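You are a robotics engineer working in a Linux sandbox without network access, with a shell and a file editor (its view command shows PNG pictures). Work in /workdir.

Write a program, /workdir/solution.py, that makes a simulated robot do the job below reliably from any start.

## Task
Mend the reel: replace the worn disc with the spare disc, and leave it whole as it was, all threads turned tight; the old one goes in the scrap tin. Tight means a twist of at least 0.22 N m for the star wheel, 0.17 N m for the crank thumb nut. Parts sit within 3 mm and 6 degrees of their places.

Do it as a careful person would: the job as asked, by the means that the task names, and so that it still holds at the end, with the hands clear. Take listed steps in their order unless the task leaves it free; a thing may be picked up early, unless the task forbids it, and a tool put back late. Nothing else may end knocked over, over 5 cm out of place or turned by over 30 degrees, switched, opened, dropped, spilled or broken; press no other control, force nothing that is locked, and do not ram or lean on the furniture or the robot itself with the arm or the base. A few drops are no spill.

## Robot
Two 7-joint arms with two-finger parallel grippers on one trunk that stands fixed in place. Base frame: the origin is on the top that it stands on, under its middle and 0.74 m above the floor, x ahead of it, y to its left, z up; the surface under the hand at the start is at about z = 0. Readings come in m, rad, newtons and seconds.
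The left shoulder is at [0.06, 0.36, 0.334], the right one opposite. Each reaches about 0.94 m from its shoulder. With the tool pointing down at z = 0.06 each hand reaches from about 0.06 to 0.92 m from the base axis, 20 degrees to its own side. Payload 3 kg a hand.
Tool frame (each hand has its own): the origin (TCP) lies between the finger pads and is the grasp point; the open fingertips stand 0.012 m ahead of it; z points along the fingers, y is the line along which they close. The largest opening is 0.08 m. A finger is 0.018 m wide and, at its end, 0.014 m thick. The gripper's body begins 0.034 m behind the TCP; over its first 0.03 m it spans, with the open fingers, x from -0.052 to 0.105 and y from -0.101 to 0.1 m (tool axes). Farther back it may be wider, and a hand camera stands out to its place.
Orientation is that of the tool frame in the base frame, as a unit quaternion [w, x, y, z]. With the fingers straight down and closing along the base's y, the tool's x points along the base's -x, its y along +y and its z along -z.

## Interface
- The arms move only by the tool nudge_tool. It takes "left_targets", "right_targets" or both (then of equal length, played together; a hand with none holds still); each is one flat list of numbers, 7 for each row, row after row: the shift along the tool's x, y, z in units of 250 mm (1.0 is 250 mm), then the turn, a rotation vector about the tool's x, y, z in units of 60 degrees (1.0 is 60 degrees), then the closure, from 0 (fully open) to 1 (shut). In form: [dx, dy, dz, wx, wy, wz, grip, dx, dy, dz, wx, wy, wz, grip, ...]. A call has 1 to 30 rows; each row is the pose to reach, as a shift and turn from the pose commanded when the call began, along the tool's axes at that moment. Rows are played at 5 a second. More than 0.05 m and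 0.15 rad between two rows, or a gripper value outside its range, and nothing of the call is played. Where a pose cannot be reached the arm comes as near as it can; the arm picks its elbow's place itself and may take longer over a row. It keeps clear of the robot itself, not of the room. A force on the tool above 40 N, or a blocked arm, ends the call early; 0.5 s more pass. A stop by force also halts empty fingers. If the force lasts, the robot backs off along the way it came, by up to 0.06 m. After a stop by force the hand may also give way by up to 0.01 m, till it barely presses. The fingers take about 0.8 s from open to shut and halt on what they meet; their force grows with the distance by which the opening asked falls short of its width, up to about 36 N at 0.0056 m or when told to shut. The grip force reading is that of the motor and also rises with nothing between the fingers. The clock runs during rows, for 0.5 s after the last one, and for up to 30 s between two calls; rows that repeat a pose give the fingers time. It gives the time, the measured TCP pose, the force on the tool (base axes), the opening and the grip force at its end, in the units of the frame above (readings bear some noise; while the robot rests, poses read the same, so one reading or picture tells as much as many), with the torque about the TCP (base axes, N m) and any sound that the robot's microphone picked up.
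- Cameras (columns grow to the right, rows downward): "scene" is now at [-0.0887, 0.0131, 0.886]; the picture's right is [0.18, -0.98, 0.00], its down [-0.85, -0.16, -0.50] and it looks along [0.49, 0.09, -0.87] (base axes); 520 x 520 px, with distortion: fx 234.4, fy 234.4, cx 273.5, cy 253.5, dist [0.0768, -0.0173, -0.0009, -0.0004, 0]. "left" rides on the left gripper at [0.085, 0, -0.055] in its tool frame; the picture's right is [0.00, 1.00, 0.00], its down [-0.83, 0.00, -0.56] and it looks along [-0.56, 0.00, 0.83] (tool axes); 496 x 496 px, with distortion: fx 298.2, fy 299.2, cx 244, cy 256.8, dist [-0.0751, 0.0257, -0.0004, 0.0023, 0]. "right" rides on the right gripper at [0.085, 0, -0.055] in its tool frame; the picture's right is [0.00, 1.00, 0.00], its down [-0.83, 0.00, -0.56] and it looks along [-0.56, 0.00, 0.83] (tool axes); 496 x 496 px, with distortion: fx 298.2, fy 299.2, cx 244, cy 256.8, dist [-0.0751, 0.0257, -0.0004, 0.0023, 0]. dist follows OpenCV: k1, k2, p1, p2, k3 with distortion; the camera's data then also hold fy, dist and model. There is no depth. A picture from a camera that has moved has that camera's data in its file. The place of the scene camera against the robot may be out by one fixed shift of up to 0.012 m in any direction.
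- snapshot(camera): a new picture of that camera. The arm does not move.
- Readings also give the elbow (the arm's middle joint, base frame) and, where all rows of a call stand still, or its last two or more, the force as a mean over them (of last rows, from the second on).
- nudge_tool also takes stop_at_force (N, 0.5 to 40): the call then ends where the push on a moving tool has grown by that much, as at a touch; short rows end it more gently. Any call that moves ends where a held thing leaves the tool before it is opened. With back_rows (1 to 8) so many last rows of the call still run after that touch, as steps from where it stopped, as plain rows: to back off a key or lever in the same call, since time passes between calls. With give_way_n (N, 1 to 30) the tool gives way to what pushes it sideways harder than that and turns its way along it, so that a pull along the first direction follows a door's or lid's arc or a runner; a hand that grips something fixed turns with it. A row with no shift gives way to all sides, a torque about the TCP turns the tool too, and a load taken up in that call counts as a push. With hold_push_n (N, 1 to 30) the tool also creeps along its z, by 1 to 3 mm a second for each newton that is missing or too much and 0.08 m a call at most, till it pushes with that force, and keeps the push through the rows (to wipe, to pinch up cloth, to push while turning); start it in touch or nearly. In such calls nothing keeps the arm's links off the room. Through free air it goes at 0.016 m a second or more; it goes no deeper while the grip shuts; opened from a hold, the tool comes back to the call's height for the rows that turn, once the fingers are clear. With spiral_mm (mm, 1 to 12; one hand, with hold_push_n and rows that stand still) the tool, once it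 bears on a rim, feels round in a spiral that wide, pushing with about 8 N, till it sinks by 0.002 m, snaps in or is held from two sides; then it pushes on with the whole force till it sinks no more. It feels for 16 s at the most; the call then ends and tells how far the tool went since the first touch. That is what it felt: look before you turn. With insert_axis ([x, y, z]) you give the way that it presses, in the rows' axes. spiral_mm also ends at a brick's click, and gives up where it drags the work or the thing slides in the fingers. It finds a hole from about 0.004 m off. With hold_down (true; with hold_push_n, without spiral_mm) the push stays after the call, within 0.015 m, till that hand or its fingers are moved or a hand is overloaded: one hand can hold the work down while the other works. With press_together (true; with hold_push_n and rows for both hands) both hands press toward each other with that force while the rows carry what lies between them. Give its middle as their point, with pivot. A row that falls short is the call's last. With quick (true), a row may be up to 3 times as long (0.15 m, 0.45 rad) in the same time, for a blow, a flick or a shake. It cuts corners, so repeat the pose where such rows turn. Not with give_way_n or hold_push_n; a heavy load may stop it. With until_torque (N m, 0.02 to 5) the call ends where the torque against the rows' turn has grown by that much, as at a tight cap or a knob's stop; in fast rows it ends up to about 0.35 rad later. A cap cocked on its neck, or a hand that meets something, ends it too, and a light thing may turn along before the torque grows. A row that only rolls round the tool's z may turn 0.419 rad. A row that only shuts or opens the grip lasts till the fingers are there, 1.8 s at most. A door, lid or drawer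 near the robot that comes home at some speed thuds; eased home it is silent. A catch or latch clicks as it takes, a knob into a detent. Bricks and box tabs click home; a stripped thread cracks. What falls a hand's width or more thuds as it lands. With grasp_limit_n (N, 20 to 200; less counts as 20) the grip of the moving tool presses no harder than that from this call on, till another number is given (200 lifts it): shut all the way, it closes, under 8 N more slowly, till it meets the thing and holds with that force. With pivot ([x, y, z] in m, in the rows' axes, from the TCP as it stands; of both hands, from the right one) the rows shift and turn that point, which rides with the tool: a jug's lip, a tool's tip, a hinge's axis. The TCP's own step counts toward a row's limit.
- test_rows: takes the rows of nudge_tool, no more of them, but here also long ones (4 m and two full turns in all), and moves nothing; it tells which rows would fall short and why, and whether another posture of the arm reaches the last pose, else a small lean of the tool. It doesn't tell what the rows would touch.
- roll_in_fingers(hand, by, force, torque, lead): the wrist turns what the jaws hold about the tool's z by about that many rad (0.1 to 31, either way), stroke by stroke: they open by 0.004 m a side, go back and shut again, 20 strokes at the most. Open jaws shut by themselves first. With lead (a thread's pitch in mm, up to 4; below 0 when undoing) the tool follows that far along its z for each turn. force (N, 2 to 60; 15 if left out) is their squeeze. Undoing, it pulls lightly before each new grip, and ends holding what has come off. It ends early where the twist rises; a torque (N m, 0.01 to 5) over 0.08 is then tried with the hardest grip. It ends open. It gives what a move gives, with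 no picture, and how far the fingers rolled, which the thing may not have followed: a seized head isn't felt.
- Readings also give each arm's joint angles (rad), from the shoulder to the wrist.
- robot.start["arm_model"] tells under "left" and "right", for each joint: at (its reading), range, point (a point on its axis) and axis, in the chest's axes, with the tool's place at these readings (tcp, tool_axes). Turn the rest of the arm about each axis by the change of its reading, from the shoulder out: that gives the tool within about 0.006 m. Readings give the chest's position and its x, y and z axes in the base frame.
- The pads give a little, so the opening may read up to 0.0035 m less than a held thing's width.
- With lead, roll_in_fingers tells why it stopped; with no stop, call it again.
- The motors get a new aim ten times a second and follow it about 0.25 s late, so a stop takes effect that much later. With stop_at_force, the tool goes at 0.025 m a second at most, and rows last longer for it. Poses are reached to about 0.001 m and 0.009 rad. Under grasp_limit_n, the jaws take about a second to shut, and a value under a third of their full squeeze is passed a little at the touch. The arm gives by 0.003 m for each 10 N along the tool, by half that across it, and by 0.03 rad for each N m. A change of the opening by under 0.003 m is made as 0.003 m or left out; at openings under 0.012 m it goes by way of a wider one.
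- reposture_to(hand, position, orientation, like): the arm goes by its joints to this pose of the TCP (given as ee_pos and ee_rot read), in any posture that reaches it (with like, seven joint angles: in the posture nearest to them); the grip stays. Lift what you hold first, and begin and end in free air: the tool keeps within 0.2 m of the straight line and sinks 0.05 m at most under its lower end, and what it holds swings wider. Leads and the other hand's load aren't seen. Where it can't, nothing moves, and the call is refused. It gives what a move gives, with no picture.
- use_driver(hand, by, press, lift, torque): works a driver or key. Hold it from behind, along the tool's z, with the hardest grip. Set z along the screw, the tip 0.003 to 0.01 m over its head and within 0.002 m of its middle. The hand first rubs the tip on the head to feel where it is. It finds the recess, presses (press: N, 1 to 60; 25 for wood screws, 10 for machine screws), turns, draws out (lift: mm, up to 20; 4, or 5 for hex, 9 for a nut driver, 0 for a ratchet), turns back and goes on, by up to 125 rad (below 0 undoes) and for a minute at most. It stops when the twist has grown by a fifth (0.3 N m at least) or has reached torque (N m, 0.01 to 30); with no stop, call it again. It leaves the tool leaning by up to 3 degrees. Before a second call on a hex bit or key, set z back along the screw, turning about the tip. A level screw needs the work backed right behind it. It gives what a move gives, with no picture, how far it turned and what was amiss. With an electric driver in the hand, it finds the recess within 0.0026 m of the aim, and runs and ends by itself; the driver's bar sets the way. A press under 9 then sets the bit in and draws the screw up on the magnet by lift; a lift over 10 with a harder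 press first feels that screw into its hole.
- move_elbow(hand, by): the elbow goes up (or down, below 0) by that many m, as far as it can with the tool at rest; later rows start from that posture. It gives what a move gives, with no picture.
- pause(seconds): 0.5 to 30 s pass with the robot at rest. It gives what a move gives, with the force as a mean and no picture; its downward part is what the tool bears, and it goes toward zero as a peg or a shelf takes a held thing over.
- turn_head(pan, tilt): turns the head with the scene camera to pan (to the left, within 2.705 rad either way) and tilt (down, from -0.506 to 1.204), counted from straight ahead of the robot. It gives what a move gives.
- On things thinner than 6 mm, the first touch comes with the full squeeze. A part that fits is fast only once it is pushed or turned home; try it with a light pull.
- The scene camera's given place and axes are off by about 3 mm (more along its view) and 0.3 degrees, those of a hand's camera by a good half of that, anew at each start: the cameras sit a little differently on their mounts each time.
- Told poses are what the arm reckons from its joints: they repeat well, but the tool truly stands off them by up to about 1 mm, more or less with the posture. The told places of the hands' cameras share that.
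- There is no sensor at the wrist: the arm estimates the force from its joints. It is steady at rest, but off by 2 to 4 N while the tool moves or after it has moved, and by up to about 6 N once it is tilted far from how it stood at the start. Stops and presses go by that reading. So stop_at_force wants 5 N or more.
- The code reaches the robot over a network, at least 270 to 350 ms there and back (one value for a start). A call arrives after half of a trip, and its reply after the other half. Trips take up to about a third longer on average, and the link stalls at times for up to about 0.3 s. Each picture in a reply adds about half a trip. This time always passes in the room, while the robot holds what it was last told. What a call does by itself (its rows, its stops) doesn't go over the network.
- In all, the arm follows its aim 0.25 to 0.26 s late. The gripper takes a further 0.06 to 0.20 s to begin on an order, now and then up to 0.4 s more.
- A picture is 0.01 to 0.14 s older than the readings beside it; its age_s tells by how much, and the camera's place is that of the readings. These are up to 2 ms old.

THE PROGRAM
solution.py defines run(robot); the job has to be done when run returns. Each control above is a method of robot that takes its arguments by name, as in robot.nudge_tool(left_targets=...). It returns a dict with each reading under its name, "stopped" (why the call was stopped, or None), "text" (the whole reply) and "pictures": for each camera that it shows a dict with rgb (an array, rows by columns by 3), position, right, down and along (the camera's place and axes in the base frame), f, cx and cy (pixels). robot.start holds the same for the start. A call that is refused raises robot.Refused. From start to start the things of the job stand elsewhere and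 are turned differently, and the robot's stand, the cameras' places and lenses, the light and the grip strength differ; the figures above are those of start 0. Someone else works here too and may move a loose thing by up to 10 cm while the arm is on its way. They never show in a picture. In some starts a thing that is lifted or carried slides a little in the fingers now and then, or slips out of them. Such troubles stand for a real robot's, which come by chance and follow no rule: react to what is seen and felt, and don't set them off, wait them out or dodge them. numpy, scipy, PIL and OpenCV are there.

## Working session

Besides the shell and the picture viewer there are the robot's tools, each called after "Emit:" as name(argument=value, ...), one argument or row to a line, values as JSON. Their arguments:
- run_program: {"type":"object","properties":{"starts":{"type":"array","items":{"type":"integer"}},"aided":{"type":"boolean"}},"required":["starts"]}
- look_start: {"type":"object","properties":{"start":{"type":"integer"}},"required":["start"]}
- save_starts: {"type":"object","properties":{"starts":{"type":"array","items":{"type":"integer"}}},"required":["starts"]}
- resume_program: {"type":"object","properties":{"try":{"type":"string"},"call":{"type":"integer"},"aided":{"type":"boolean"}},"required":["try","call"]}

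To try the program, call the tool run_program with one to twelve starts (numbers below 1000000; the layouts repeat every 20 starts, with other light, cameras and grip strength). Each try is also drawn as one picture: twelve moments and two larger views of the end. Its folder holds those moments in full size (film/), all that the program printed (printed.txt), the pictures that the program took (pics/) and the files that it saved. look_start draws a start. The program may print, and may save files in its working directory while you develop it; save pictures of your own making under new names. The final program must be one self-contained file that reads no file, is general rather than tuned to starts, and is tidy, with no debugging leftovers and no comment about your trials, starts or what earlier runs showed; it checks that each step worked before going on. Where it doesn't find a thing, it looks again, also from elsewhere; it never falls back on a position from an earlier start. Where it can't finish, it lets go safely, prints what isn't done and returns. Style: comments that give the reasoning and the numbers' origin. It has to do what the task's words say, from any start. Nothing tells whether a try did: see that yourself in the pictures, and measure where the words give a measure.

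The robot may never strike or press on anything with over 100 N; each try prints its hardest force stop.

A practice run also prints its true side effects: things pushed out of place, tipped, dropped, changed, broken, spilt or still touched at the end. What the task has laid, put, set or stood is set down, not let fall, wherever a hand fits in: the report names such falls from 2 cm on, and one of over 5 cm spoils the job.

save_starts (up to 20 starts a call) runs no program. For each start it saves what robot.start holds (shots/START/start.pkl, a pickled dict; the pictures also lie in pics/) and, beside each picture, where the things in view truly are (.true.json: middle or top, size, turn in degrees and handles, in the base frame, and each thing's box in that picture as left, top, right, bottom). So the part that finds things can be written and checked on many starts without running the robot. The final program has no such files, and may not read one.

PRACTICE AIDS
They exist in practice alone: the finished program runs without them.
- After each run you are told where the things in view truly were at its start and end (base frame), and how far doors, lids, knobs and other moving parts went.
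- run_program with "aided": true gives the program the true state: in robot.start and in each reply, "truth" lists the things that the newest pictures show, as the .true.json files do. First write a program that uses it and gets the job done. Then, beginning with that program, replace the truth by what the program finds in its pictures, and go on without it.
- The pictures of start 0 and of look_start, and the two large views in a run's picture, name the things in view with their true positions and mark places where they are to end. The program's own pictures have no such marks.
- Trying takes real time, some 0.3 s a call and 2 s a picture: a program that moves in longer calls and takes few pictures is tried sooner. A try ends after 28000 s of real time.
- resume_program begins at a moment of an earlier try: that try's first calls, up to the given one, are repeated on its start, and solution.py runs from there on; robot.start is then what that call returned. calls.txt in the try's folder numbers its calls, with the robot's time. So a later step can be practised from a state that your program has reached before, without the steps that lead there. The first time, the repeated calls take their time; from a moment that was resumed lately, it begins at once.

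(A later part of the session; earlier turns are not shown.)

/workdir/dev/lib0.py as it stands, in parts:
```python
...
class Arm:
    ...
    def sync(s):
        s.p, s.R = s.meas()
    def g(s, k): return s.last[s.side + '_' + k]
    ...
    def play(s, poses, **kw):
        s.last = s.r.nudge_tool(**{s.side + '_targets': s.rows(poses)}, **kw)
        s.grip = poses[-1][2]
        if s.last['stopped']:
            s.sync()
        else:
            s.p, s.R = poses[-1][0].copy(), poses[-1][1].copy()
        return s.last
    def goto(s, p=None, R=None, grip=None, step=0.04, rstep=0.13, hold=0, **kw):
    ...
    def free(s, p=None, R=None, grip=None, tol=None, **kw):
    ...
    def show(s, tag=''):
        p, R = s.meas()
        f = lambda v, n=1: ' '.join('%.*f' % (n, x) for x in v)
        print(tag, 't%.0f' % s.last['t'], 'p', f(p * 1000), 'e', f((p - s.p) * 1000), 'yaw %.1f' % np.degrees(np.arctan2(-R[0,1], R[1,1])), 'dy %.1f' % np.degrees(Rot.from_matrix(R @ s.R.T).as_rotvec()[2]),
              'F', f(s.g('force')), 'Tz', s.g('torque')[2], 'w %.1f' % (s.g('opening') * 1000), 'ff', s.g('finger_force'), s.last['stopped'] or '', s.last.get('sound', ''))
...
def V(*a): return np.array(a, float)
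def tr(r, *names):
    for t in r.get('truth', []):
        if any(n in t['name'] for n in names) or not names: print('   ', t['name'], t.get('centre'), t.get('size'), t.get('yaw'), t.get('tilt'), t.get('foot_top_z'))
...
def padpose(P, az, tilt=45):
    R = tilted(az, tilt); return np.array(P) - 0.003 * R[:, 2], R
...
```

View /workdir/pics/m.png

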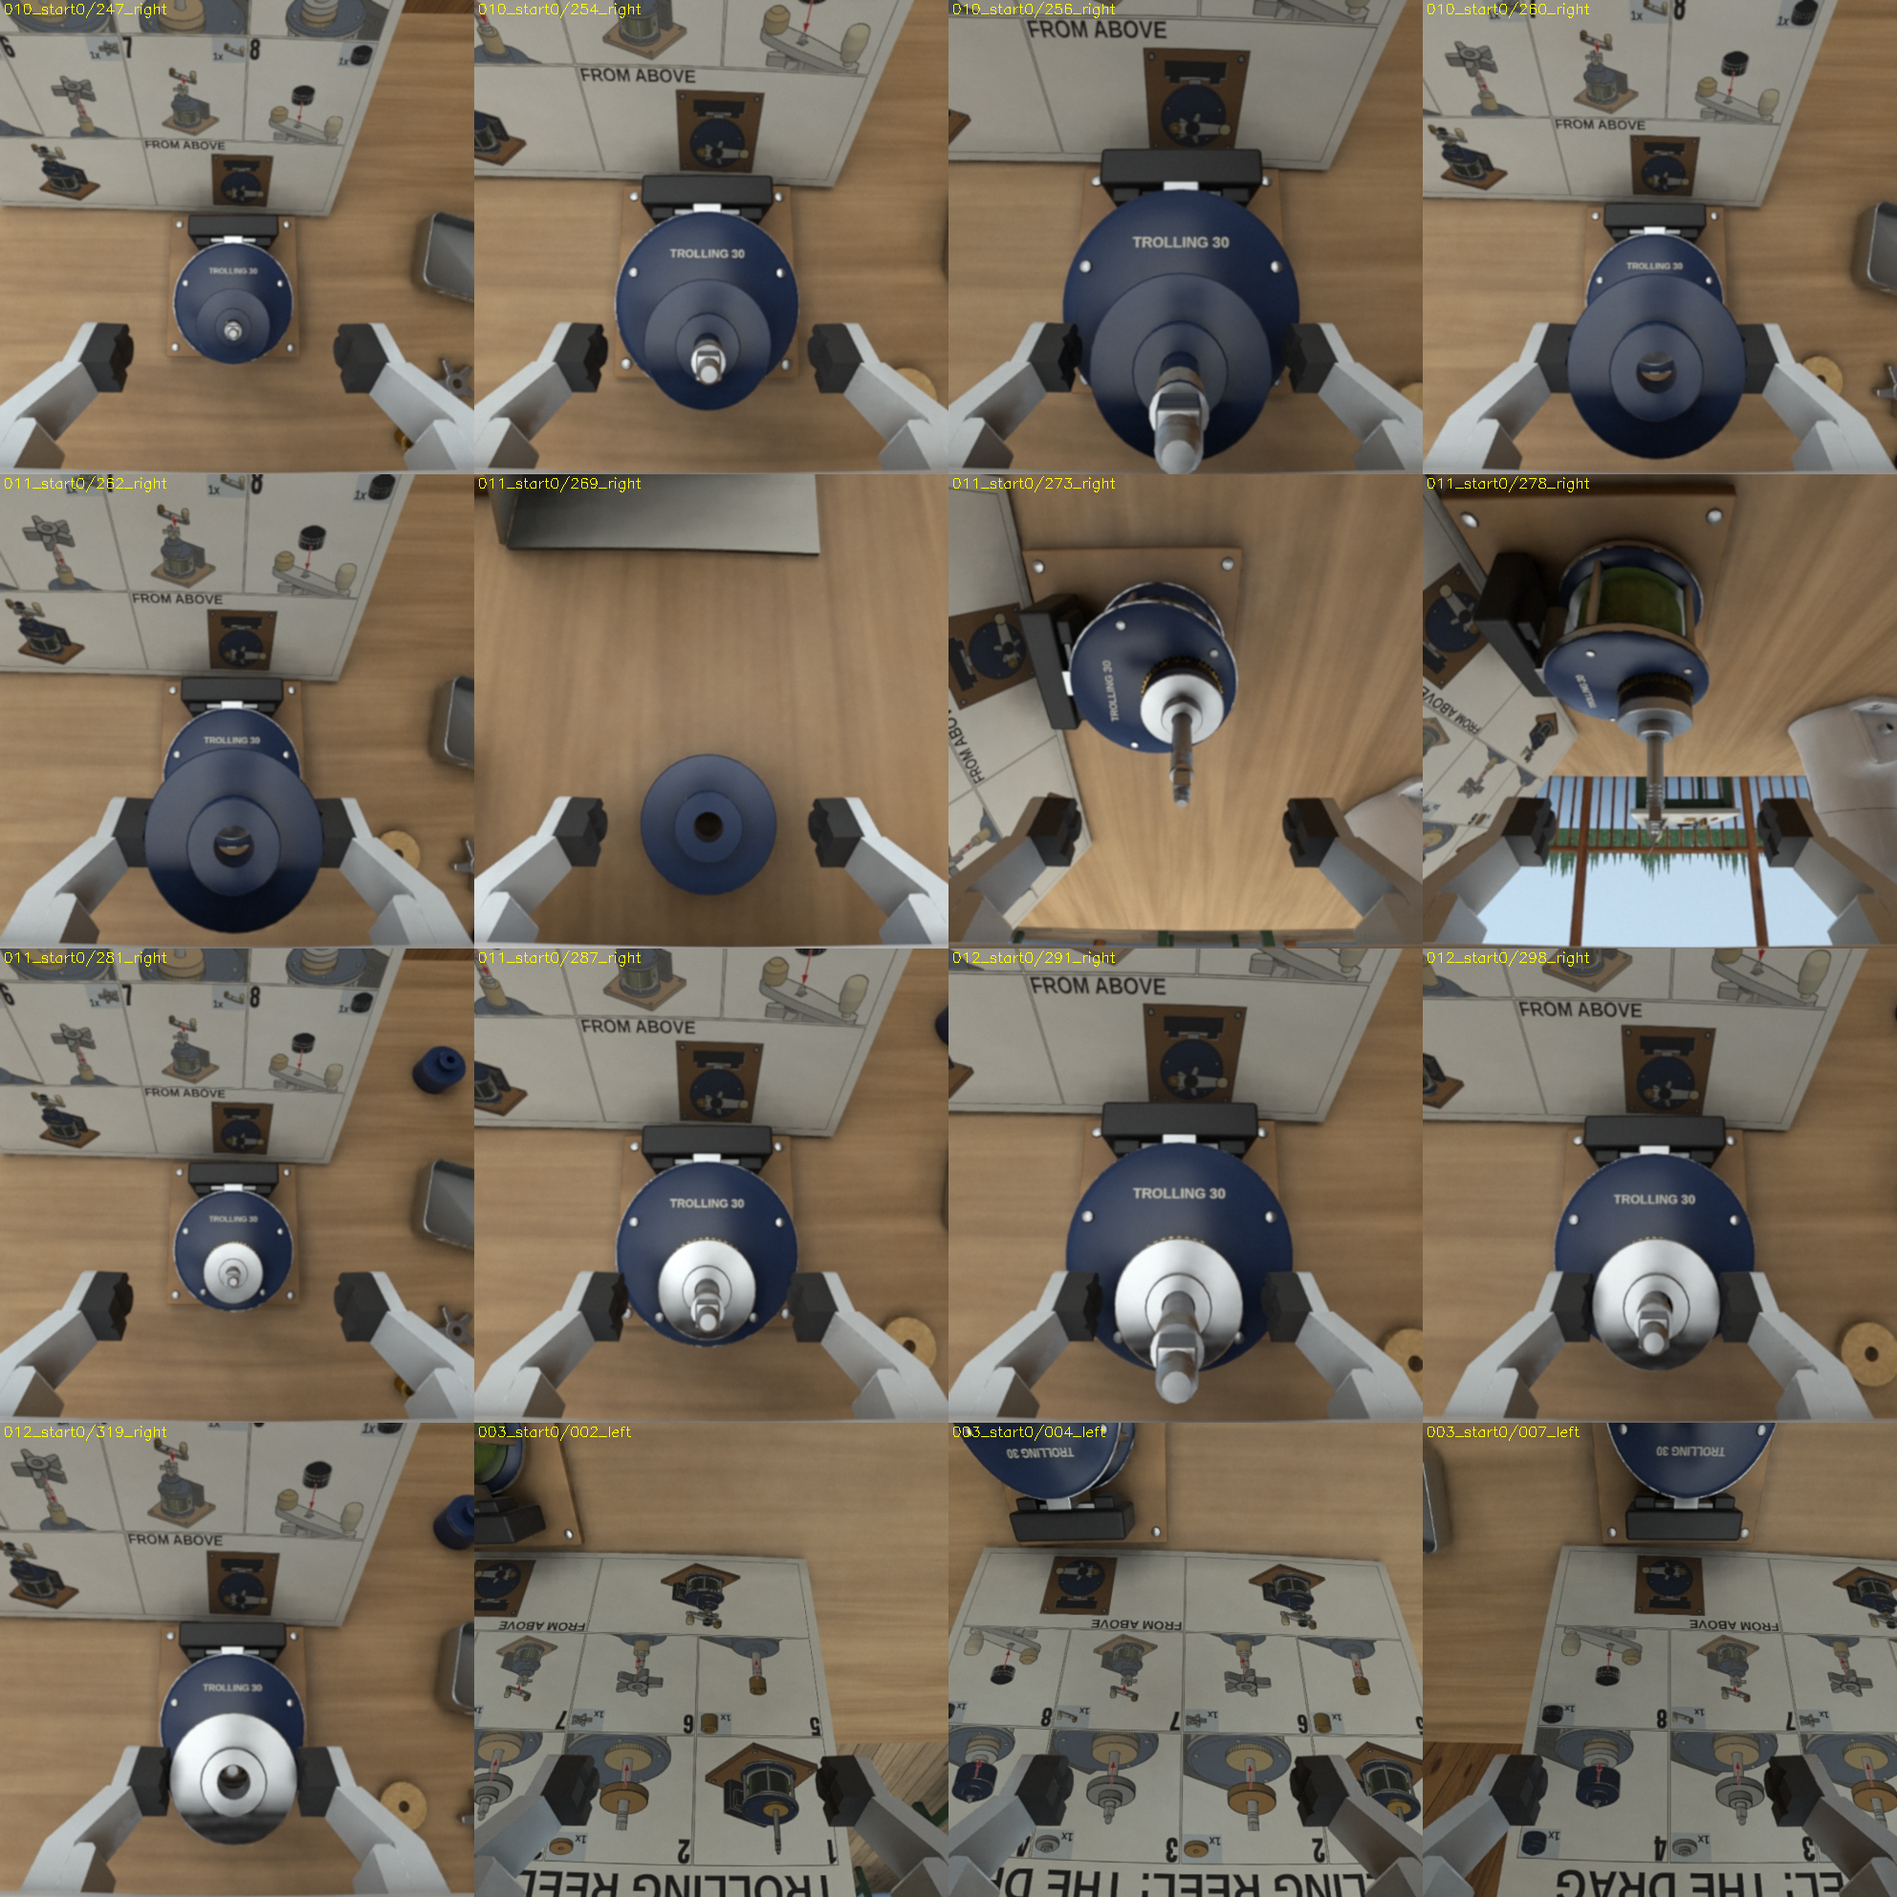

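```bash
cd /workdir; cat dev/e9.py; tail -30 runs/012_start0/printed.txt; tail -5 runs/012_start0/calls.txt | cut -c1-300; cat dev/e3.py dev/e4.py; head -30 runs/006_start0/printed.txt | cut -c1-200; sed -n 40,60p runs/006_start0/calls.txt | cut -c1-200
```

```text
def run(robot):
    A = Arm(robot, 'right'); A.grip = G(0.06)
    c = np.array([0.352, 0.1, 0]); az = 0
    A.p, A.R = padpose(c + [0,0,0.1185], az)
    A.goto(grip=1); A.show('shut')
    for z in np.arange(0.124, 0.20, 0.006):
        A.goto(*padpose(c + [0,0,z], az), step=0.003); A.show('up'); tr(robot.snapshot(camera='right'), 'plate')
        if A.last['stopped']: break
shut t529 p 350.6 99.7 120.1 e 0.7 -0.3 -0.5 yaw 180.0 dy -0.0 F 0.4 0.8 0.0 Tz -0.07 w 44.8 ff 35.2  
up t530 p 350.7 99.3 125.6 e 0.8 -0.7 -0.5 yaw 180.0 dy -0.0 F 1.3 -0.5 -0.8 Tz -0.15 w 44.8 ff 35.6  
    pressure plate [0.352, 0.099, 0.119] [0.046, 0.046, 0.016] -90.0 0 [0.111, 0.127]
up t533 p 350.7 99.3 131.5 e 0.8 -0.7 -0.6 yaw 180.0 dy -0.0 F 0.3 1.2 -0.4 Tz -0.27 w 44.8 ff 36.0  
    pressure plate [0.352, 0.099, 0.124] [0.046, 0.046, 0.016] -90.0 0 [0.116, 0.133]
up t535 p 350.1 99.5 137.7 e 0.2 -0.5 -0.4 yaw 180.0 dy -0.0 F 0.4 1.5 -0.4 Tz -0.22 w 44.8 ff 35.9  
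    pressure plate [0.352, 0.099, 0.131] [0.046, 0.046, 0.016] -90.0 0 [0.123, 0.139]
up t537 p 349.9 99.5 143.5 e 0.0 -0.5 -0.6 yaw 180.0 dy -0.0 F 1.1 0.2 -2.1 Tz -0.13 w 44.8 ff 36.2  
    pressure plate [0.352, 0.099, 0.136] [0.046, 0.046, 0.016] -90.0 0 [0.128, 0.144]
up t539 p 350.3 99.7 149.4 e 0.4 -0.3 -0.7 yaw 180.0 dy -0.0 F 1.6 0.0 -1.5 Tz -0.11 w 44.8 ff 35.6  
    pressure plate [0.352, 0.099, 0.142] [0.046, 0.046, 0.016] -90.0 0 [0.134, 0.15]
up t541 p 349.9 99.5 155.2 e 0.0 -0.5 -0.9 yaw 180.0 dy -0.0 F -0.1 -0.4 -1.0 Tz -0.11 w 44.8 ff 36.1  
    pressure plate [0.351, 0.099, 0.148] [0.046, 0.046, 0.016] -90.0 0 [0.14, 0.156]
up t543 p 349.8 99.8 158.1 e -0.1 -0.2 -4.0 yaw -179.9 dy 0.1 F 0.2 3.0 -11.3 Tz -0.28 w 44.8 ff 35.6  
    pressure plate [0.351, 0.099, 0.151] [0.046, 0.046, 0.016] -90.0 1 [0.143, 0.16]
up t545 p 350.1 99.7 167.0 e 0.2 -0.3 -1.1 yaw 180.0 dy -0.0 F 0.0 -0.3 -1.2 Tz -0.17 w 44.8 ff 35.9  
    pressure plate [0.352, 0.1, 0.16] [0.046, 0.046, 0.016] -90.0 0 [0.152, 0.168]
up t547 p 350.1 99.8 173.6 e 0.2 -0.2 -0.5 yaw 180.0 dy -0.0 F 1.0 -0.2 -1.3 Tz -0.1 w 44.8 ff 35.8  
    pressure plate [0.352, 0.1, 0.166] [0.046, 0.046, 0.016] -90.0 0 [0.158, 0.174]
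up t549 p 350.3 99.7 179.2 e 0.4 -0.3 -0.9 yaw 180.0 dy -0.0 F 0.6 0.1 -0.9 Tz -0.14 w 44.8 ff 35.3  
    pressure plate [0.352, 0.1, 0.172] [0.046, 0.046, 0.016] -90.0 0 [0.164, 0.18]
up t551 p 350.4 100.0 184.7 e 0.5 0.0 -1.4 yaw 180.0 dy -0.0 F 0.0 -0.3 -0.5 Tz -0.08 w 44.8 ff 35.4  
    pressure plate [0.352, 0.1, 0.178] [0.046, 0.046, 0.016] -90.0 0 [0.17, 0.186]
up t553 p 350.3 99.9 191.0 e 0.4 -0.1 -1.1 yaw 180.0 dy -0.0 F 0.3 -0.7 -0.9 Tz -0.14 w 44.8 ff 36.2  
    pressure plate [0.352, 0.1, 0.184] [0.046, 0.046, 0.016] -90.0 0 [0.176, 0.192]
up t555 p 350.3 100.0 196.4 e 0.4 0.0 -1.7 yaw 180.0 dy -0.0 F 0.2 0.6 -2.2 Tz -0.29 w 44.8 ff 37.0  
    pressure plate [0.352, 0.1, 0.189] [0.046, 0.046, 0.016] -90.0 0 [0.181, 0.197]
262 551.7 s snapshot
263 553.4 s nudge_tool
264 553.8 s snapshot
265 555.4 s nudge_tool
266 555.9 s snapshot
D = np.radians
def run(robot):
    L = Arm(robot, 'left'); A = Arm(robot, 'right')
    L.goto([0.25, 0.5, 0.40], down(0))
    p, R = look_pose(np.array([0.17, 0.27, 0.19]), [0.352, 0.1, 0.17], [0.68, 0.73, 0])
    L.goto(p + [-0.03,0.03,0.15], R); L.goto(p, R); L.show('obs')
    c = np.array([0.352, 0.1, 0])
    A.goto([0.352, -0.1, 0.36], down(D(90)))
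    A.goto(c + [0,0,0.26], down(D(50)), grip=1-0.035/0.08); A.show()
    A.goto(c + [0,0,0.184], step=0.02, hold=2); A.show('at nut')
    robot.snapshot(camera='left'); robot.snapshot(camera='right')
    for k in range(3):
        A.goto(grip=1); A.show('shut')
        A.goto(hold=3); A.show('shut')
        for a in (53, 56, 60, 70, 90, 110, 130):
            A.goto(R=down(D(a)), hold=2); A.show('turn %d' % a)
        A.goto(grip=1-0.033/0.08); A.show('open')
        A.goto(R=down(D(50)), rstep=0.4); A.show('back')
    print(A.last['text'])
    robot.snapshot(camera='left'); r = robot.snapshot(camera='right'); print(r['truth'])
def run(robot):
    L = Arm(robot, 'left'); A = Arm(robot, 'right')
    L.goto([0.3, 0.5, 0.40], down(0))
    c = np.array([0.352, 0.1, 0])
    A.goto([0.352, -0.1, 0.36], down(D(90)))
    A.goto(c + [0,0,0.26], down(D(50)), grip=G(0.035))
    A.goto(c + [0,0,0.184], step=0.02, hold=2); A.show('at nut')
    z = 0.184; dz = 0.0015 * 80 / 360
    for k in range(30):
        P = lambda z, y, g: (c + [0,0,z], down(D(y)), g)
        rows = []
        if k:
            rows += [P(z, 130, 1), P(z, 130, G(0.033))] + arc(c, 130, 50, z, z, G(0.033), step=20)
        rows += [P(z, 50, 1), P(z, 50, 1)] + arc(c, 50, 130, z, z + dz, 1) + [P(z + dz + 0.003, 130, 1)] * 3
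        z += dz
        A.play(rows); A.show('stroke %d' % k)
        if abs(A.meas()[0][2] - A.p[2]) < 0.001: break
    tr(robot.snapshot(camera='right'), 'nut')
    A.goto(c + [0,0,0.22], down(D(90)), step=0.01); A.show('lifted'); tr(robot.snapshot(camera='right'), 'nut')
    setdown(A, (0.22, -0.15), 0.015, 90, 0.04)
    A.goto(c + [0,0,0.26], down(D(90))); A.goto(c + [0,0,0.20]); tr(robot.snapshot(camera='right'), 'crank')
    A.goto(c + [0,0,0.1735], step=0.02, hold=2); robot.snapshot(camera='right')
    A.goto(grip=1); A.show('crank shut')
    for z in (0.176, 0.18, 0.19, 0.2):
        A.goto(c + [0,0,z], step=0.003, hold=2); A.show('lift')
    tr(robot.snapshot(camera='right'), 'crank')
    setdown(A, (0.16, -0.15), 0.0125, 90, 0.04)
    A.goto(c + [0,0,0.26], down(D(90)), grip=0); A.goto(c + [0,0,0.19]); tr(robot.snapshot(camera='right'), 'star')
    A.goto(c + [0,0,0.165]); robot.snapshot(camera='right')
    A.goto(c + [0,0,0.22])
at nut t 10.1 p [0.3521 0.0996 0.1839] err [ 0.1 -0.4 -0.1] rerr [-0.002 -0.001  0.001] yaw 50.1 F [-0.4, -0.7, 1.0] T [-0.1, -0.06, 0.09] open 0.0348 ff 0.1 q7 0.211 stop None
stroke 0 t 14.4 p [0.3532 0.0997 0.1841] err [ 1.2 -0.3 -3.2] rerr [ 0.003 -0.004  0.005] yaw 130.3 F [2.6, 3.2, -4.9] T [-0.08, -0.32, 0.02] open 0.0241 ff 35.8 q7 -1.15 stop None
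stroke 1 t 20.3 p [0.3531 0.0997 0.1839] err [ 1.1 -0.3 -3.8] rerr [0.001 0.002 0.004] yaw 130.2 F [4.2, 4.5, -7.2] T [-0.17, -0.24, -0.14] open 0.0237 ff 35.3 q7 -1.148 stop None
stroke 2 t 26.4 p [0.3533 0.0995 0.1845] err [ 1.3 -0.5 -3.5] rerr [-0.002 -0.004 -0.001] yaw 129.9 F [3.8, 5.5, -5.7] T [-0.21, -0.11, 0.0] open 0.0237 ff 36.4 q7 -1.15 stop None
stroke 3 t 32.2 p [0.353  0.0997 0.1847] err [ 1.  -0.3 -3.6] rerr [-0.002  0.001  0.005] yaw 130.3 F [5.0, 4.4, -7.9] T [-0.21, -0.04, -0.15] open 0.0241 ff 36.3 q7 -1.155 stop None
stroke 4 t 38.1 p [0.3531 0.0996 0.1847] err [ 1.1 -0.4 -4. ] rerr [-0.002 -0.004  0.004] yaw 130.2 F [5.3, 4.9, -7.4] T [-0.34, 0.01, -0.12] open 0.0241 ff 35.4 q7 -1.147 stop None
stroke 5 t 44.3 p [0.353  0.0997 0.1855] err [ 1.  -0.3 -3.5] rerr [0.    0.    0.004] yaw 130.2 F [4.0, 4.2, -7.7] T [-0.2, -0.1, -0.02] open 0.0241 ff 35.7 q7 -1.148 stop None
stroke 6 t 50.1 p [0.353  0.0998 0.1852] err [ 1.  -0.2 -4.1] rerr [ 0.    -0.004  0.005] yaw 130.3 F [5.3, 4.4, -9.1] T [-0.09, -0.03, -0.06] open 0.0237 ff 36.2 q7 -1.155 stop None
stroke 7 t 56.3 p [0.353  0.0997 0.1858] err [ 1.  -0.3 -3.9] rerr [-0.003  0.004  0.005] yaw 130.3 F [6.6, 5.4, -7.1] T [-0.23, 0.19, -0.06] open 0.0237 ff 35.7 q7 -1.157 stop None
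stroke 8 t 62.1 p [0.3534 0.0993 0.1859] err [ 1.4 -0.7 -4.1] rerr [ 0.002 -0.001  0.005] yaw 130.3 F [3.2, 4.6, -6.3] T [-0.15, -0.1, -0.06] open 0.0241 ff 36.1 q7 -1.154 stop None
stroke 9 t 68.1 p [0.3529 0.0997 0.1867] err [ 0.9 -0.3 -3.6] rerr [ 0.002 -0.001  0.004] yaw 130.2 F [4.0, 3.8, -6.6] T [-0.11, -0.22, -0.08] open 0.0241 ff 36.1 q7 -1.15 stop None
stroke 10 t 74.0 p [0.3529 0.0996 0.187 ] err [ 0.9 -0.4 -3.7] rerr [ 0.002 -0.001  0.005] yaw 130.3 F [4.3, 5.5, -7.8] T [-0.28, -0.07, -0.14] open 0.0237 ff 35.5 q7 -1.168 stop None
stroke 11 t 79.9 p [0.353  0.0996 0.1871] err [ 1.  -0.4 -3.9] rerr [ 0.    -0.004  0.004] yaw 130.2 F [4.6, 4.8, -6.8] T [-0.2, -0.05, -0.13] open 0.0237 ff 35.8 q7 -1.157 stop None
stroke 12 t 85.8 p [0.3532 0.0992 0.1872] err [ 1.2 -0.8 -4.1] rerr [ 0.003 -0.004  0.005] yaw 130.3 F [4.7, 3.2, -5.9] T [-0.09, -0.13, -0.07] open 0.0237 ff 35.9 q7 -1.157 stop None
stroke 13 t 91.8 p [0.353  0.0995 0.1874] err [ 1.  -0.5 -4.3] rerr [-0.002  0.001  0.005] yaw 130.3 F [5.0, 4.8, -8.4] T [-0.2, -0.03, -0.06] open 0.0241 ff 35.9 q7 -1.155 stop None
stroke 14 t 98.0 p [0.3528 0.0999 0.188 ] err [ 0.8 -0.1 -4. ] rerr [ 0.002 -0.001  0.005] yaw 130.3 F [4.0, 4.4, -7.5] T [-0.27, -0.23, -0.13] open 0.0241 ff 35.7 q7 -1.164 stop None
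stroke 15 t 103.8 p [0.3529 0.0998 0.1883] err [ 0.9 -0.2 -4. ] rerr [ 0.002 -0.001  0.002] yaw 130.1 F [4.4, 5.1, -7.8] T [-0.27, -0.14, -0.06] open 0.0237 ff 35.8 q7 -1.161 stop None
stroke 16 t 109.9 p [0.3531 0.0997 0.1886] err [ 1.1 -0.3 -4.1] rerr [ 0.    -0.004  0.004] yaw 130.2 F [3.2, 2.8, -3.8] T [-0.01, -0.47, 0.02] open 0.0237 ff 36.0 q7 -1.155 stop None
stroke 17 t 116.0 p [0.3533 0.0994 0.1889] err [ 1.3 -0.6 -4.1] rerr [ 0.002 -0.001  0.005] yaw 130.3 F [5.6, 5.7, -7.1] T [-0.23, -0.02, -0.1] open 0.0237 ff 36.6 q7 -1.161 stop None
stroke 18 t 122.0 p [0.3529 0.0998 0.1891] err [ 0.9 -0.2 -4.2] rerr [ 0.    -0.004  0.006] yaw 130.4 F [4.9, 4.5, -6.5] T [-0.24, -0.16, 0.05] open 0.0241 ff 35.5 q7 -1.168 stop None
stroke 19 t 127.8 p [0.353  0.0998 0.1893] err [ 1.  -0.2 -4.4] rerr [ 0.002 -0.001 -0.001] yaw 129.9 F [3.8, 3.4, -6.1] T [-0.12, -0.23, -0.2] open 0.0237 ff 36.0 q7 -1.162 stop None
stroke 20 t 133.7 p [0.3531 0.0997 0.1895] err [ 1.1 -0.3 -4.5] rerr [ 0.002 -0.001  0.005] yaw 130.3 F [4.0, 3.6, -6.0] T [-0.16, -0.25, -0.27] open 0.0237 ff 36.2 q7 -1.162 stop None
stroke 21 t 139.8 p [0.3531 0.0997 0.1898] err [ 1.1 -0.3 -4.5] rerr [ 0.001 -0.003  0.004] yaw 130.2 F [3.3, 4.8, -5.8] T [-0.14, -0.24, -0.08] open 0.0233 ff 36.4 q7 -1.157 stop None
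stroke 22 t 145.7 p [0.353  0.0997 0.1898] err [ 1.  -0.3 -4.9] rerr [-0.001 -0.002  0.008] yaw 130.5 F [4.0, 4.7, -6.9] T [-0.17, -0.1, -0.03] open 0.0237 ff 36.3 q7 -1.175 stop None
stroke 23 t 151.8 p [0.3532 0.0996 0.1905] err [ 1.2 -0.4 -4.5] rerr [ 0.002 -0.001  0.004] yaw 130.2 F [2.4, 5.5, -6.0] T [-0.41, -0.41, -0.08] open 0.0241 ff 35.6 q7 -1.169 stop None
stroke 24 t 157.7 p [0.3526 0.0997 0.1934] err [ 0.6 -0.3 -1.9] rerr [-0.002 -0.004 -0.001] yaw 129.9 F [-0.5, 1.3, -0.6] T [-0.28, -0.18, -0.03] open 0.0237 ff 36.3 q7 -1.157 stop None
stroke 25 t 163.7 p [0.3522 0.0994 0.1941] err [ 0.2 -0.6 -1.6] rerr [-0.004  0.002 -0.001] yaw 129.9 F [-0.3, 1.3, -2.2] T [-0.3, -0.11, -0.23] open 0.0233 ff 35.8 q7 -1.161 stop None
stroke 26 t 169.6 p [0.3527 0.0996 0.1944] err [ 0.7 -0.4 -1.6] rerr [-0.003 -0.005 -0.001] yaw 129.9 F [0.3, 0.4, -1.4] T [-0.19, -0.01, 0.0] open 0.0241 ff 35.8 q7 -1.164 stop None
stroke 27 t 175.7 p [0.3529 0.0998 0.1944] err [ 0.9 -0.2 -1.9] rerr [-0.002  0.001 -0.001] yaw 129.9 F [-0.2, 1.3, -0.5] T [-0.32, -0.09, 0.02] open 0.0241 ff 36.2 q7 -1.166 stop None
stroke 28 t 182.0 p [0.3525 0.0999 0.1952] err [ 0.5 -0.1 -1.5] rerr [-0.001 -0.002 -0.001] yaw 129.9 F [-0.5, 1.6, -1.0] T [-0.28, -0.12, -0.01] open 0.0241 ff 36.0 q7 -1.162 stop None
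40 197.8 s nudge_tool
41 199.9 s nudge_tool
42 202.3 s nudge_tool
43 203.8 s nudge_tool
44 204.2 s snapshot
45 206.3 s nudge_tool
46 208.8 s nudge_tool
47 210.1 s nudge_tool
48 210.5 s snapshot
49 212.4 s nudge_tool
50 212.9 s snapshot
51 214.6 s nudge_tool
52 216.2 s nudge_tool
53 217.8 s nudge_tool
54 219.9 s nudge_tool
55 222.1 s nudge_tool
56 222.4 s snapshot
57 223.9 s nudge_tool
58 226.4 s nudge_tool
59 227.8 s nudge_tool
60 229.2 s nudge_tool
```

```bash
cd /workdir; cat > dev/e12.py <<'E'
def lift(A, c, az, z1):
    for k in range(6):
        A.goto(*padpose(c + [0,0,z1], az), step=0.003, stop_at_force=6); A.show('  lift')
        if not A.last['stopped']: return
        p = A.p + [0,0,0.002]
        A.play([(p + [0.0008*np.cos(a), 0.0008*np.sin(a), 0], A.R, 1) for a in np.arange(8)*np.pi/4] + [(p, A.R, 1)]); A.show('  wig'); A.sync()
def run(robot):
    A = Arm(robot, 'right'); A.grip = 1
    c = np.array([0.352, 0.1, 0]); az = 0
    for mode, off in [('s', (0,0)), ('s', (1.2,0)), ('s', (0,-1.5)), ('s', (-2,0.5)), ('w', (1.2,0)), ('w', (0,-1.5)), ('w', (-2,0.5))]:
        print('=====', mode, off)
        o = c + V(*off, 0) * 0.001
        A.free(*padpose(o + [0,0,0.195], az), tol=0.0005); A.show('above')
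        for k in range(4):
            pz = padpose(o + [0,0,0.16], az)
            A.goto(V(A.p[0], A.p[1], pz[0][2]), pz[1], step=0.002, stop_at_force=5); A.show('down')
            if not A.last['stopped']: break
            if mode == 's':
                ax = [float(v) for v in A.R.T @ V(0,0,-1)]
                A.play([(A.p, A.R, 1)] * 2, hold_push_n=6, spiral_mm=3, insert_axis=ax); A.sync(); A.show('spiral'); print(A.last['text'][:400].replace('\n', ' | '))
                if A.p[2] < pz[0][2]: break
            else:
                p = A.p - [0,0,0.001]
                for r in (0.001, 0.002):
                    A.play([(p + [r*np.cos(a), r*np.sin(a), 0], A.R, 1) for a in np.arange(13)*np.pi/6] + [(p, A.R, 1)]); A.show('  wig')
                A.sync()
        tr(robot.snapshot(camera='right'), 'plate')
        lift(A, c, az, 0.195)
        tr(robot.snapshot(camera='right'), 'plate')
        if A.g('opening') < 0.03: break
E
cat dev/lib0.py dev/e12.py > solution.py
```

```text
(no output)
```

Emit:
resume_program(
  try="012_start0",
  call=266,
  aided=true,
)

```text
start 0: the program ran to its end; ended at 752 s after 90 calls; force stops 0; side effects: troll plate is still touched; picture: runs/015_start0/film.png
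truly, at the start (base frame, m): spare disc middle [0.291, -0.066, 0.005], turned 71.0 degrees; drag cover middle [0.352, 0.1, 0.115], turned -90.0 degrees; reel crank middle [0.352, 0.087, 0.18], turned -90.0 degrees; star wheel middle [0.352, 0.098, 0.154], turned -90.0 degrees; crank thumb nut middle [0.352, 0.1, 0.177], turned -90.0 degrees; troll scrap top [0.417, -0.176, 0.004], turned -106.0 degrees; leaflet middle [0.576, 0.19, 0.133], turned -92.0 degrees; scrap tin middle [0.417, -0.176, 0.014], turned -106.0 degrees
truly, at the end (base frame, m): spare disc middle [0.291, -0.066, 0.005], turned 71.0 degrees; pressure plate middle [0.351, 0.1, 0.19], turned -89.0 degrees; drag cover middle [0.599, -0.17, 0.018], turned 0.0 degrees; spacer sleeve middle [0.22, -0.088, 0.008], turned -90.0 degrees; reel crank middle [0.361, -0.303, 0.019], turned -90.0 degrees; star wheel middle [0.28, -0.15, 0.006], turned 20.0 degrees; crank thumb nut middle [0.208, -0.15, 0.008], turned 119.0 degrees; worn disc middle [0.352, 0.099, 0.101], turned -88.0 degrees; leaflet middle [0.576, 0.19, 0.133], turned -92.0 degrees; scrap tin middle [0.417, -0.176, 0.014], turned -106.0 degrees
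e 0.0 0.0 0.0 yaw -179.8 dy 0.0 F 1.5 -0.4 1.5 Tz 0.06 w 44.8 ff 35.3 stopped in row 9 (right hand): the force on the tool changed by as much as was asked; the commanded pose now lies on the row's line, as far along as the tool got 
  wig t713 p 348.7 100.0 183.6 e 1.0 -0.6 0.5 yaw -179.8 dy -0.0 F 3.2 1.9 3.2 Tz -0.12 w 44.8 ff 36.0  
  wig t717 p 348.5 100.2 183.7 e 0.8 -0.4 0.6 yaw 179.9 dy -0.3 F 3.2 -0.8 -0.1 Tz 0.0 w 44.8 ff 35.6  
down t718 p 348.6 100.3 183.7 e 0.0 0.0 0.0 yaw -180.0 dy 0.0 F 2.8 -0.8 -0.2 Tz 0.0 w 44.8 ff 35.8 stopped in row 2 (right hand): the force on the tool changed by as much as was asked; the commanded pose now lies on the row's line, as far along as the tool got 
  wig t722 p 348.9 100.4 182.6 e 0.3 0.1 -0.1 yaw -180.0 dy 0.0 F 2.6 1.5 -0.7 Tz -0.09 w 44.8 ff 35.5  
  wig t726 p 348.8 100.4 182.4 e 0.2 0.1 -0.3 yaw -180.0 dy -0.0 F 1.9 -1.0 0.9 Tz 0.05 w 44.8 ff 35.7  
down t728 p 348.9 100.2 176.3 e 0.0 0.0 0.0 yaw 179.9 dy 0.0 F 4.8 0.6 0.0 Tz 0.01 w 44.8 ff 36.2 stopped in row 6 (right hand): the force on the tool changed by as much as was asked; the commanded pose now lies on the row's line, as far along as the tool got 
  wig t731 p 348.9 100.2 176.2 e 0.0 0.0 0.9 yaw -180.0 dy 0.1 F 3.9 0.8 2.7 Tz -0.01 w 44.8 ff 35.7  
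  wig t735 p 348.8 100.3 176.2 e -0.1 0.1 0.9 yaw -180.0 dy 0.1 F 2.9 -0.1 2.6 Tz -0.09 w 44.8 ff 35.9  
down t736 p 348.8 100.2 176.2 e 0.0 0.0 0.0 yaw -180.0 dy 0.0 F 3.3 0.7 0.6 Tz -0.07 w 44.8 ff 35.8 stopped in row 3 (right hand): the force on the tool changed by as much as was asked; the commanded pose now lies on the row's line, as far along as the tool got 
  wig t740 p 348.8 100.2 176.2 e 0.0 0.0 1.0 yaw -180.0 dy -0.0 F 3.7 0.1 3.0 Tz -0.09 w 44.8 ff 35.7  
  wig t744 p 348.8 100.4 176.2 e 0.0 0.2 1.0 yaw -180.0 dy -0.0 F 2.1 -0.5 2.9 Tz -0.1 w 44.8 ff 35.7  
    pressure plate [0.351, 0.1, 0.169] [0.046, 0.046, 0.016] -89.0 0 [0.161, 0.177]
  lift t746 p 348.9 100.1 182.1 e 0.0 0.0 0.0 yaw -180.0 dy 0.0 F 3.0 1.4 -1.5 Tz -0.2 w 44.8 ff 36.0 stopped in row 5 (right hand): the force on the tool changed by as much as was asked; the commanded pose now lies on the row's line, as far along as the tool got 
  wig t749 p 348.3 100.1 184.0 e -0.6 0.0 -0.1 yaw -180.0 dy 0.0 F 1.9 -0.7 0.2 Tz -0.15 w 44.8 ff 35.8  
  lift t751 p 349.4 100.3 197.5 e -0.5 0.3 0.4 yaw -180.0 dy 0.0 F -0.4 0.6 -1.6 Tz -0.29 w 44.8 ff 35.6  
    pressure plate [0.351, 0.1, 0.19] [0.046, 0.046, 0.016] -89.0 0 [0.182, 0.198]
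```

```bash
cd /workdir; sed 's/stopped in row \([0-9]*\).*/STOP\1/' runs/015_start0/printed.txt | cut -c1-500
```

```text
===== s (0, 0)
above t562 p 350.7 100.0 197.1 e 0.0 0.0 0.0 yaw 180.0 dy 0.0 F 0.9 0.7 -0.8 Tz -0.15 w 44.8 ff 35.1  
down t566 p 350.0 100.4 162.7 e -0.7 0.4 0.6 yaw 180.0 dy -0.0 F 0.9 0.5 0.5 Tz -0.09 w 44.8 ff 35.7  
    pressure plate [0.352, 0.1, 0.156] [0.046, 0.046, 0.016] -90.0 0 [0.148, 0.164]
  lift t570 p 349.5 100.9 197.3 e -0.4 0.9 0.2 yaw 180.0 dy -0.0 F 1.8 -1.0 -0.7 Tz -0.09 w 44.8 ff 36.1  
    pressure plate [0.351, 0.101, 0.19] [0.046, 0.046, 0.016] -90.0 0 [0.182, 0.198]
===== s (1.2, 0)
above t576 p 350.9 99.6 196.4 e 0.0 0.0 0.0 yaw 179.9 dy 0.0 F 1.5 0.1 -0.7 Tz -0.08 w 44.8 ff 35.9  
down t580 p 350.8 99.5 162.1 e -0.1 -0.1 -0.0 yaw -179.8 dy 0.2 F 1.6 -0.5 -0.6 Tz 0.05 w 44.8 ff 36.0  
    pressure plate [0.352, 0.099, 0.155] [0.046, 0.046, 0.016] -89.0 1 [0.147, 0.163]
  lift t584 p 349.8 100.2 197.6 e -0.1 0.2 0.5 yaw -179.9 dy 0.1 F -0.5 -0.8 -1.1 Tz -0.14 w 44.8 ff 35.9  
    pressure plate [0.351, 0.1, 0.191] [0.046, 0.046, 0.016] -89.0 1 [0.182, 0.199]
===== s (0, -1.5)
above t591 p 349.1 97.7 196.9 e 0.0 0.0 0.0 yaw -179.7 dy 0.0 F 0.1 0.5 0.0 Tz -0.15 w 44.8 ff 36.1  
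down t593 p 349.5 97.9 184.0 e 0.0 0.0 0.0 yaw -179.7 dy 0.0 F -0.8 0.6 1.0 Tz -0.04 w 44.8 ff 35.5 STOP9
spiral t597 p 350.3 99.3 175.9 e 0.0 0.0 0.0 yaw -179.9 dy 0.0 F 1.5 0.4 0.6 Tz -0.1 w 44.8 ff 35.6 STOP2
t: 596.8 | left_ee_pos: [0.2999, 0.4998, 0.3995] | left_ee_rot: [0.002, 0.0, 1.0, -0.001] | left_force: [2.5, 0.2, -1.6] | left_mean force: [2.52, 0.24, -1.52] | left_torque: [-0.19, 0.23, 0.21] | left_opening: 0.0799 | left_finger_force: 0.1 | left_joint angles: [-0.592, -0.927, 0.045, 2.667, 0.04, 1.401, -0.572] | left_elbow: [-0.107, 0.2431, 0.59] | right_ee_pos: [0.3503, 0.0993, 0.1759] | right_ee_rot: [-0.003, 0.9
down t599 p 350.7 99.7 162.6 e 0.4 0.4 0.5 yaw -179.9 dy 0.1 F 0.5 -0.2 0.5 Tz 0.07 w 44.8 ff 36.3  
    pressure plate [0.352, 0.099, 0.156] [0.046, 0.046, 0.016] -90.0 0 [0.147, 0.164]
  lift t603 p 350.2 99.7 197.0 e 0.3 -0.3 -0.1 yaw -179.9 dy 0.1 F 0.5 1.3 -2.0 Tz -0.4 w 44.8 ff 35.7  
    pressure plate [0.352, 0.1, 0.19] [0.046, 0.046, 0.016] -90.0 0 [0.182, 0.198]
===== s (-2, 0.5)
above t605 p 348.1 100.6 197.1 e 0.0 0.0 0.0 yaw -179.9 dy 0.0 F 2.3 0.5 -1.4 Tz -0.24 w 44.8 ff 35.4  
down t607 p 347.8 100.7 183.8 e 0.0 0.0 0.0 yaw -179.9 dy 0.0 F 0.7 -0.1 1.2 Tz 0.05 w 44.8 ff 35.9 STOP9
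spiral t618 p 350.0 100.2 120.1 e 0.0 0.0 0.0 yaw -179.9 dy 0.0 F 0.9 -0.2 2.2 Tz -0.15 w 44.8 ff 35.8 STOP2
t: 617.7 | left_ee_pos: [0.2999, 0.4998, 0.3995] | left_ee_rot: [0.002, 0.0, 1.0, -0.001] | left_force: [2.7, 0.2, -1.5] | left_mean force: [2.52, 0.29, -1.53] | left_torque: [-0.19, 0.26, 0.21] | left_opening: 0.0799 | left_finger_force: 0.1 | left_joint angles: [-0.592, -0.927, 0.045, 2.667, 0.04, 1.401, -0.571] | left_elbow: [-0.107, 0.2429, 0.5889] | right_ee_pos: [0.35, 0.1002, 0.1201] | right_ee_rot: [0.001, 0.92
    pressure plate [0.352, 0.1, 0.113] [0.046, 0.046, 0.016] -89.0 0 [0.105, 0.121]
  lift t622 p 350.0 99.7 158.2 e 0.0 0.0 0.0 yaw 180.0 dy 0.0 F -0.1 0.3 -0.6 Tz -0.28 w 44.8 ff 35.6 STOP15
  wig t625 p 349.9 99.7 160.6 e -0.1 0.0 0.4 yaw 180.0 dy 0.0 F 1.2 0.9 -1.7 Tz -0.12 w 44.8 ff 35.3  
  lift t628 p 350.4 99.6 196.5 e 0.5 -0.4 -0.6 yaw -179.9 dy 0.1 F 0.2 -0.2 -1.2 Tz -0.2 w 44.8 ff 35.7  
    pressure plate [0.352, 0.099, 0.189] [0.046, 0.046, 0.016] -89.0 0 [0.181, 0.197]
===== w (1.2, 0)
above t635 p 351.8 100.5 197.6 e 0.0 0.0 0.0 yaw -179.9 dy 0.0 F 1.5 -0.5 -1.1 Tz -0.13 w 44.8 ff 35.8  
down t637 p 351.5 100.3 183.0 e 0.0 0.0 0.0 yaw 179.7 dy 0.0 F 0.5 -1.0 -1.4 Tz 0.09 w 44.8 ff 35.8 STOP9
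  wig t641 p 351.4 100.0 182.5 e -0.1 -0.3 0.5 yaw 179.7 dy 0.0 F 0.6 1.0 0.0 Tz -0.13 w 44.8 ff 36.0  
  wig t645 p 351.5 99.7 181.9 e 0.0 -0.6 -0.1 yaw 179.7 dy 0.0 F 0.2 1.0 -0.4 Tz -0.17 w 44.8 ff 35.4  
down t647 p 351.4 99.9 176.1 e 0.0 0.0 0.0 yaw 179.7 dy 0.0 F 1.2 0.0 1.0 Tz -0.01 w 44.8 ff 35.7 STOP6
  wig t650 p 351.2 100.0 175.4 e -0.2 0.1 0.3 yaw 179.7 dy 0.0 F -0.5 0.2 0.5 Tz -0.08 w 44.8 ff 36.0  
  wig t654 p 351.2 100.0 175.1 e -0.2 0.1 0.0 yaw 179.7 dy 0.0 F -0.3 -0.2 0.2 Tz -0.15 w 44.8 ff 35.7  
down t656 p 350.9 100.3 162.1 e -0.3 0.3 -0.0 yaw -179.9 dy 0.1 F -2.6 0.0 0.7 Tz -0.01 w 44.8 ff 35.4  
    pressure plate [0.353, 0.1, 0.155] [0.046, 0.046, 0.016] -89.0 1 [0.147, 0.163]
  lift t660 p 350.3 99.5 197.0 e 0.4 -0.5 -0.1 yaw -180.0 dy 0.0 F 0.4 -0.1 -1.0 Tz -0.14 w 44.8 ff 35.5  
    pressure plate [0.352, 0.099, 0.19] [0.046, 0.046, 0.016] -89.0 1 [0.181, 0.198]
===== w (0, -1.5)
above t665 p 349.9 98.4 197.1 e 0.0 0.0 0.0 yaw -179.9 dy 0.0 F 0.5 1.1 -1.5 Tz -0.22 w 44.8 ff 35.8  
down t668 p 350.2 98.3 183.8 e 0.0 0.0 0.0 yaw -179.9 dy 0.0 F 1.5 2.3 1.0 Tz -0.22 w 44.8 ff 35.4 STOP9
  wig t672 p 350.3 98.8 182.3 e 0.1 0.5 -0.5 yaw -179.8 dy 0.1 F 2.5 5.1 -0.4 Tz -0.07 w 44.8 ff 36.1  
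  wig t675 p 350.2 98.9 182.5 e 0.0 0.6 -0.3 yaw -180.0 dy -0.1 F 3.0 3.6 -0.9 Tz -0.01 w 44.8 ff 36.0  
down t677 p 350.0 99.1 176.2 e 0.0 0.0 0.0 yaw -179.9 dy 0.0 F 1.2 0.9 1.3 Tz 0.12 w 44.8 ff 35.3 STOP6
  wig t681 p 349.9 99.1 176.2 e -0.1 0.0 1.0 yaw -179.9 dy 0.0 F 1.5 3.3 3.4 Tz 0.13 w 44.8 ff 36.0  
  wig t685 p 350.3 99.4 175.3 e 0.3 0.3 0.1 yaw -180.0 dy -0.1 F 3.1 4.5 -0.6 Tz 0.07 w 44.8 ff 35.7  
down t687 p 349.8 99.8 163.0 e 0.0 0.0 0.0 yaw -179.7 dy 0.0 F 0.2 4.4 -0.4 Tz -0.06 w 44.8 ff 35.7 STOP7
  wig t691 p 350.0 99.8 162.0 e 0.2 0.0 0.0 yaw -179.7 dy 0.0 F 1.4 6.8 -0.2 Tz -0.12 w 44.8 ff 35.7  
  wig t695 p 350.3 99.5 162.7 e 0.5 -0.3 0.7 yaw -179.9 dy -0.1 F 3.1 3.6 0.5 Tz -0.07 w 44.8 ff 36.1  
down t696 p 350.0 99.6 162.3 e -0.3 0.1 0.2 yaw -180.0 dy 0.0 F 3.2 5.0 0.3 Tz -0.11 w 44.8 ff 35.9  
    pressure plate [0.352, 0.099, 0.155] [0.046, 0.046, 0.016] -89.0 1 [0.147, 0.164]
  lift t698 p 350.1 99.6 173.1 e 0.0 0.0 0.0 yaw -179.8 dy 0.0 F 0.1 3.6 -1.0 Tz -0.01 w 44.8 ff 35.6 STOP6
  wig t701 p 350.3 99.6 175.9 e 0.2 0.0 0.8 yaw -179.8 dy 0.0 F 2.9 3.5 -1.8 Tz -0.16 w 44.8 ff 35.6  
  lift t704 p 349.1 98.2 196.8 e -0.8 -1.8 -0.3 yaw 179.6 dy -0.4 F 2.7 0.8 -0.8 Tz -0.28 w 44.8 ff 35.9  
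    pressure plate [0.351, 0.098, 0.189] [0.046, 0.046, 0.016] -90.0 1 [0.181, 0.198]
===== w (-2, 0.5)
above t707 p 347.5 100.3 197.3 e 0.0 0.0 0.0 yaw -179.8 dy 0.0 F 0.7 -0.2 -1.2 Tz -0.15 w 44.8 ff 35.9  
down t709 p 347.7 100.6 184.1 e 0.0 0.0 0.0 yaw -179.8 dy 0.0 F 1.5 -0.4 1.5 Tz 0.06 w 44.8 ff 35.3 STOP9
  wig t713 p 348.7 100.0 183.6 e 1.0 -0.6 0.5 yaw -179.8 dy -0.0 F 3.2 1.9 3.2 Tz -0.12 w 44.8 ff 36.0  
  wig t717 p 348.5 100.2 183.7 e 0.8 -0.4 0.6 yaw 179.9 dy -0.3 F 3.2 -0.8 -0.1 Tz 0.0 w 44.8 ff 35.6  
down t718 p 348.6 100.3 183.7 e 0.0 0.0 0.0 yaw -180.0 dy 0.0 F 2.8 -0.8 -0.2 Tz 0.0 w 44.8 ff 35.8 STOP2
  wig t722 p 348.9 100.4 182.6 e 0.3 0.1 -0.1 yaw -180.0 dy 0.0 F 2.6 1.5 -0.7 Tz -0.09 w 44.8 ff 35.5  
  wig t726 p 348.8 100.4 182.4 e 0.2 0.1 -0.3 yaw -180.0 dy -0.0 F 1.9 -1.0 0.9 Tz 0.05 w 44.8 ff 35.7  
down t728 p 348.9 100.2 176.3 e 0.0 0.0 0.0 yaw 179.9 dy 0.0 F 4.8 0.6 0.0 Tz 0.01 w 44.8 ff 36.2 STOP6
  wig t731 p 348.9 100.2 176.2 e 0.0 0.0 0.9 yaw -180.0 dy 0.1 F 3.9 0.8 2.7 Tz -0.01 w 44.8 ff 35.7  
  wig t735 p 348.8 100.3 176.2 e -0.1 0.1 0.9 yaw -180.0 dy 0.1 F 2.9 -0.1 2.6 Tz -0.09 w 44.8 ff 35.9  
down t736 p 348.8 100.2 176.2 e 0.0 0.0 0.0 yaw -180.0 dy 0.0 F 3.3 0.7 0.6 Tz -0.07 w 44.8 ff 35.8 STOP3
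  wig t740 p 348.8 100.2 176.2 e 0.0 0.0 1.0 yaw -180.0 dy -0.0 F 3.7 0.1 3.0 Tz -0.09 w 44.8 ff 35.7  
  wig t744 p 348.8 100.4 176.2 e 0.0 0.2 1.0 yaw -180.0 dy -0.0 F 2.1 -0.5 2.9 Tz -0.1 w 44.8 ff 35.7  
    pressure plate [0.351, 0.1, 0.169] [0.046, 0.046, 0.016] -89.0 0 [0.161, 0.177]
  lift t746 p 348.9 100.1 182.1 e 0.0 0.0 0.0 yaw -180.0 dy 0.0 F 3.0 1.4 -1.5 Tz -0.2 w 44.8 ff 36.0 STOP5
  wig t749 p 348.3 100.1 184.0 e -0.6 0.0 -0.1 yaw -180.0 dy 0.0 F 1.9 -0.7 0.2 Tz -0.15 w 44.8 ff 35.8  
  lift t751 p 349.4 100.3 197.5 e -0.5 0.3 0.4 yaw -180.0 dy 0.0 F -0.4 0.6 -1.6 Tz -0.29 w 44.8 ff 35.6  
    pressure plate [0.351, 0.1, 0.19] [0.046, 0.046, 0.016] -89.0 0 [0.182, 0.198]
```

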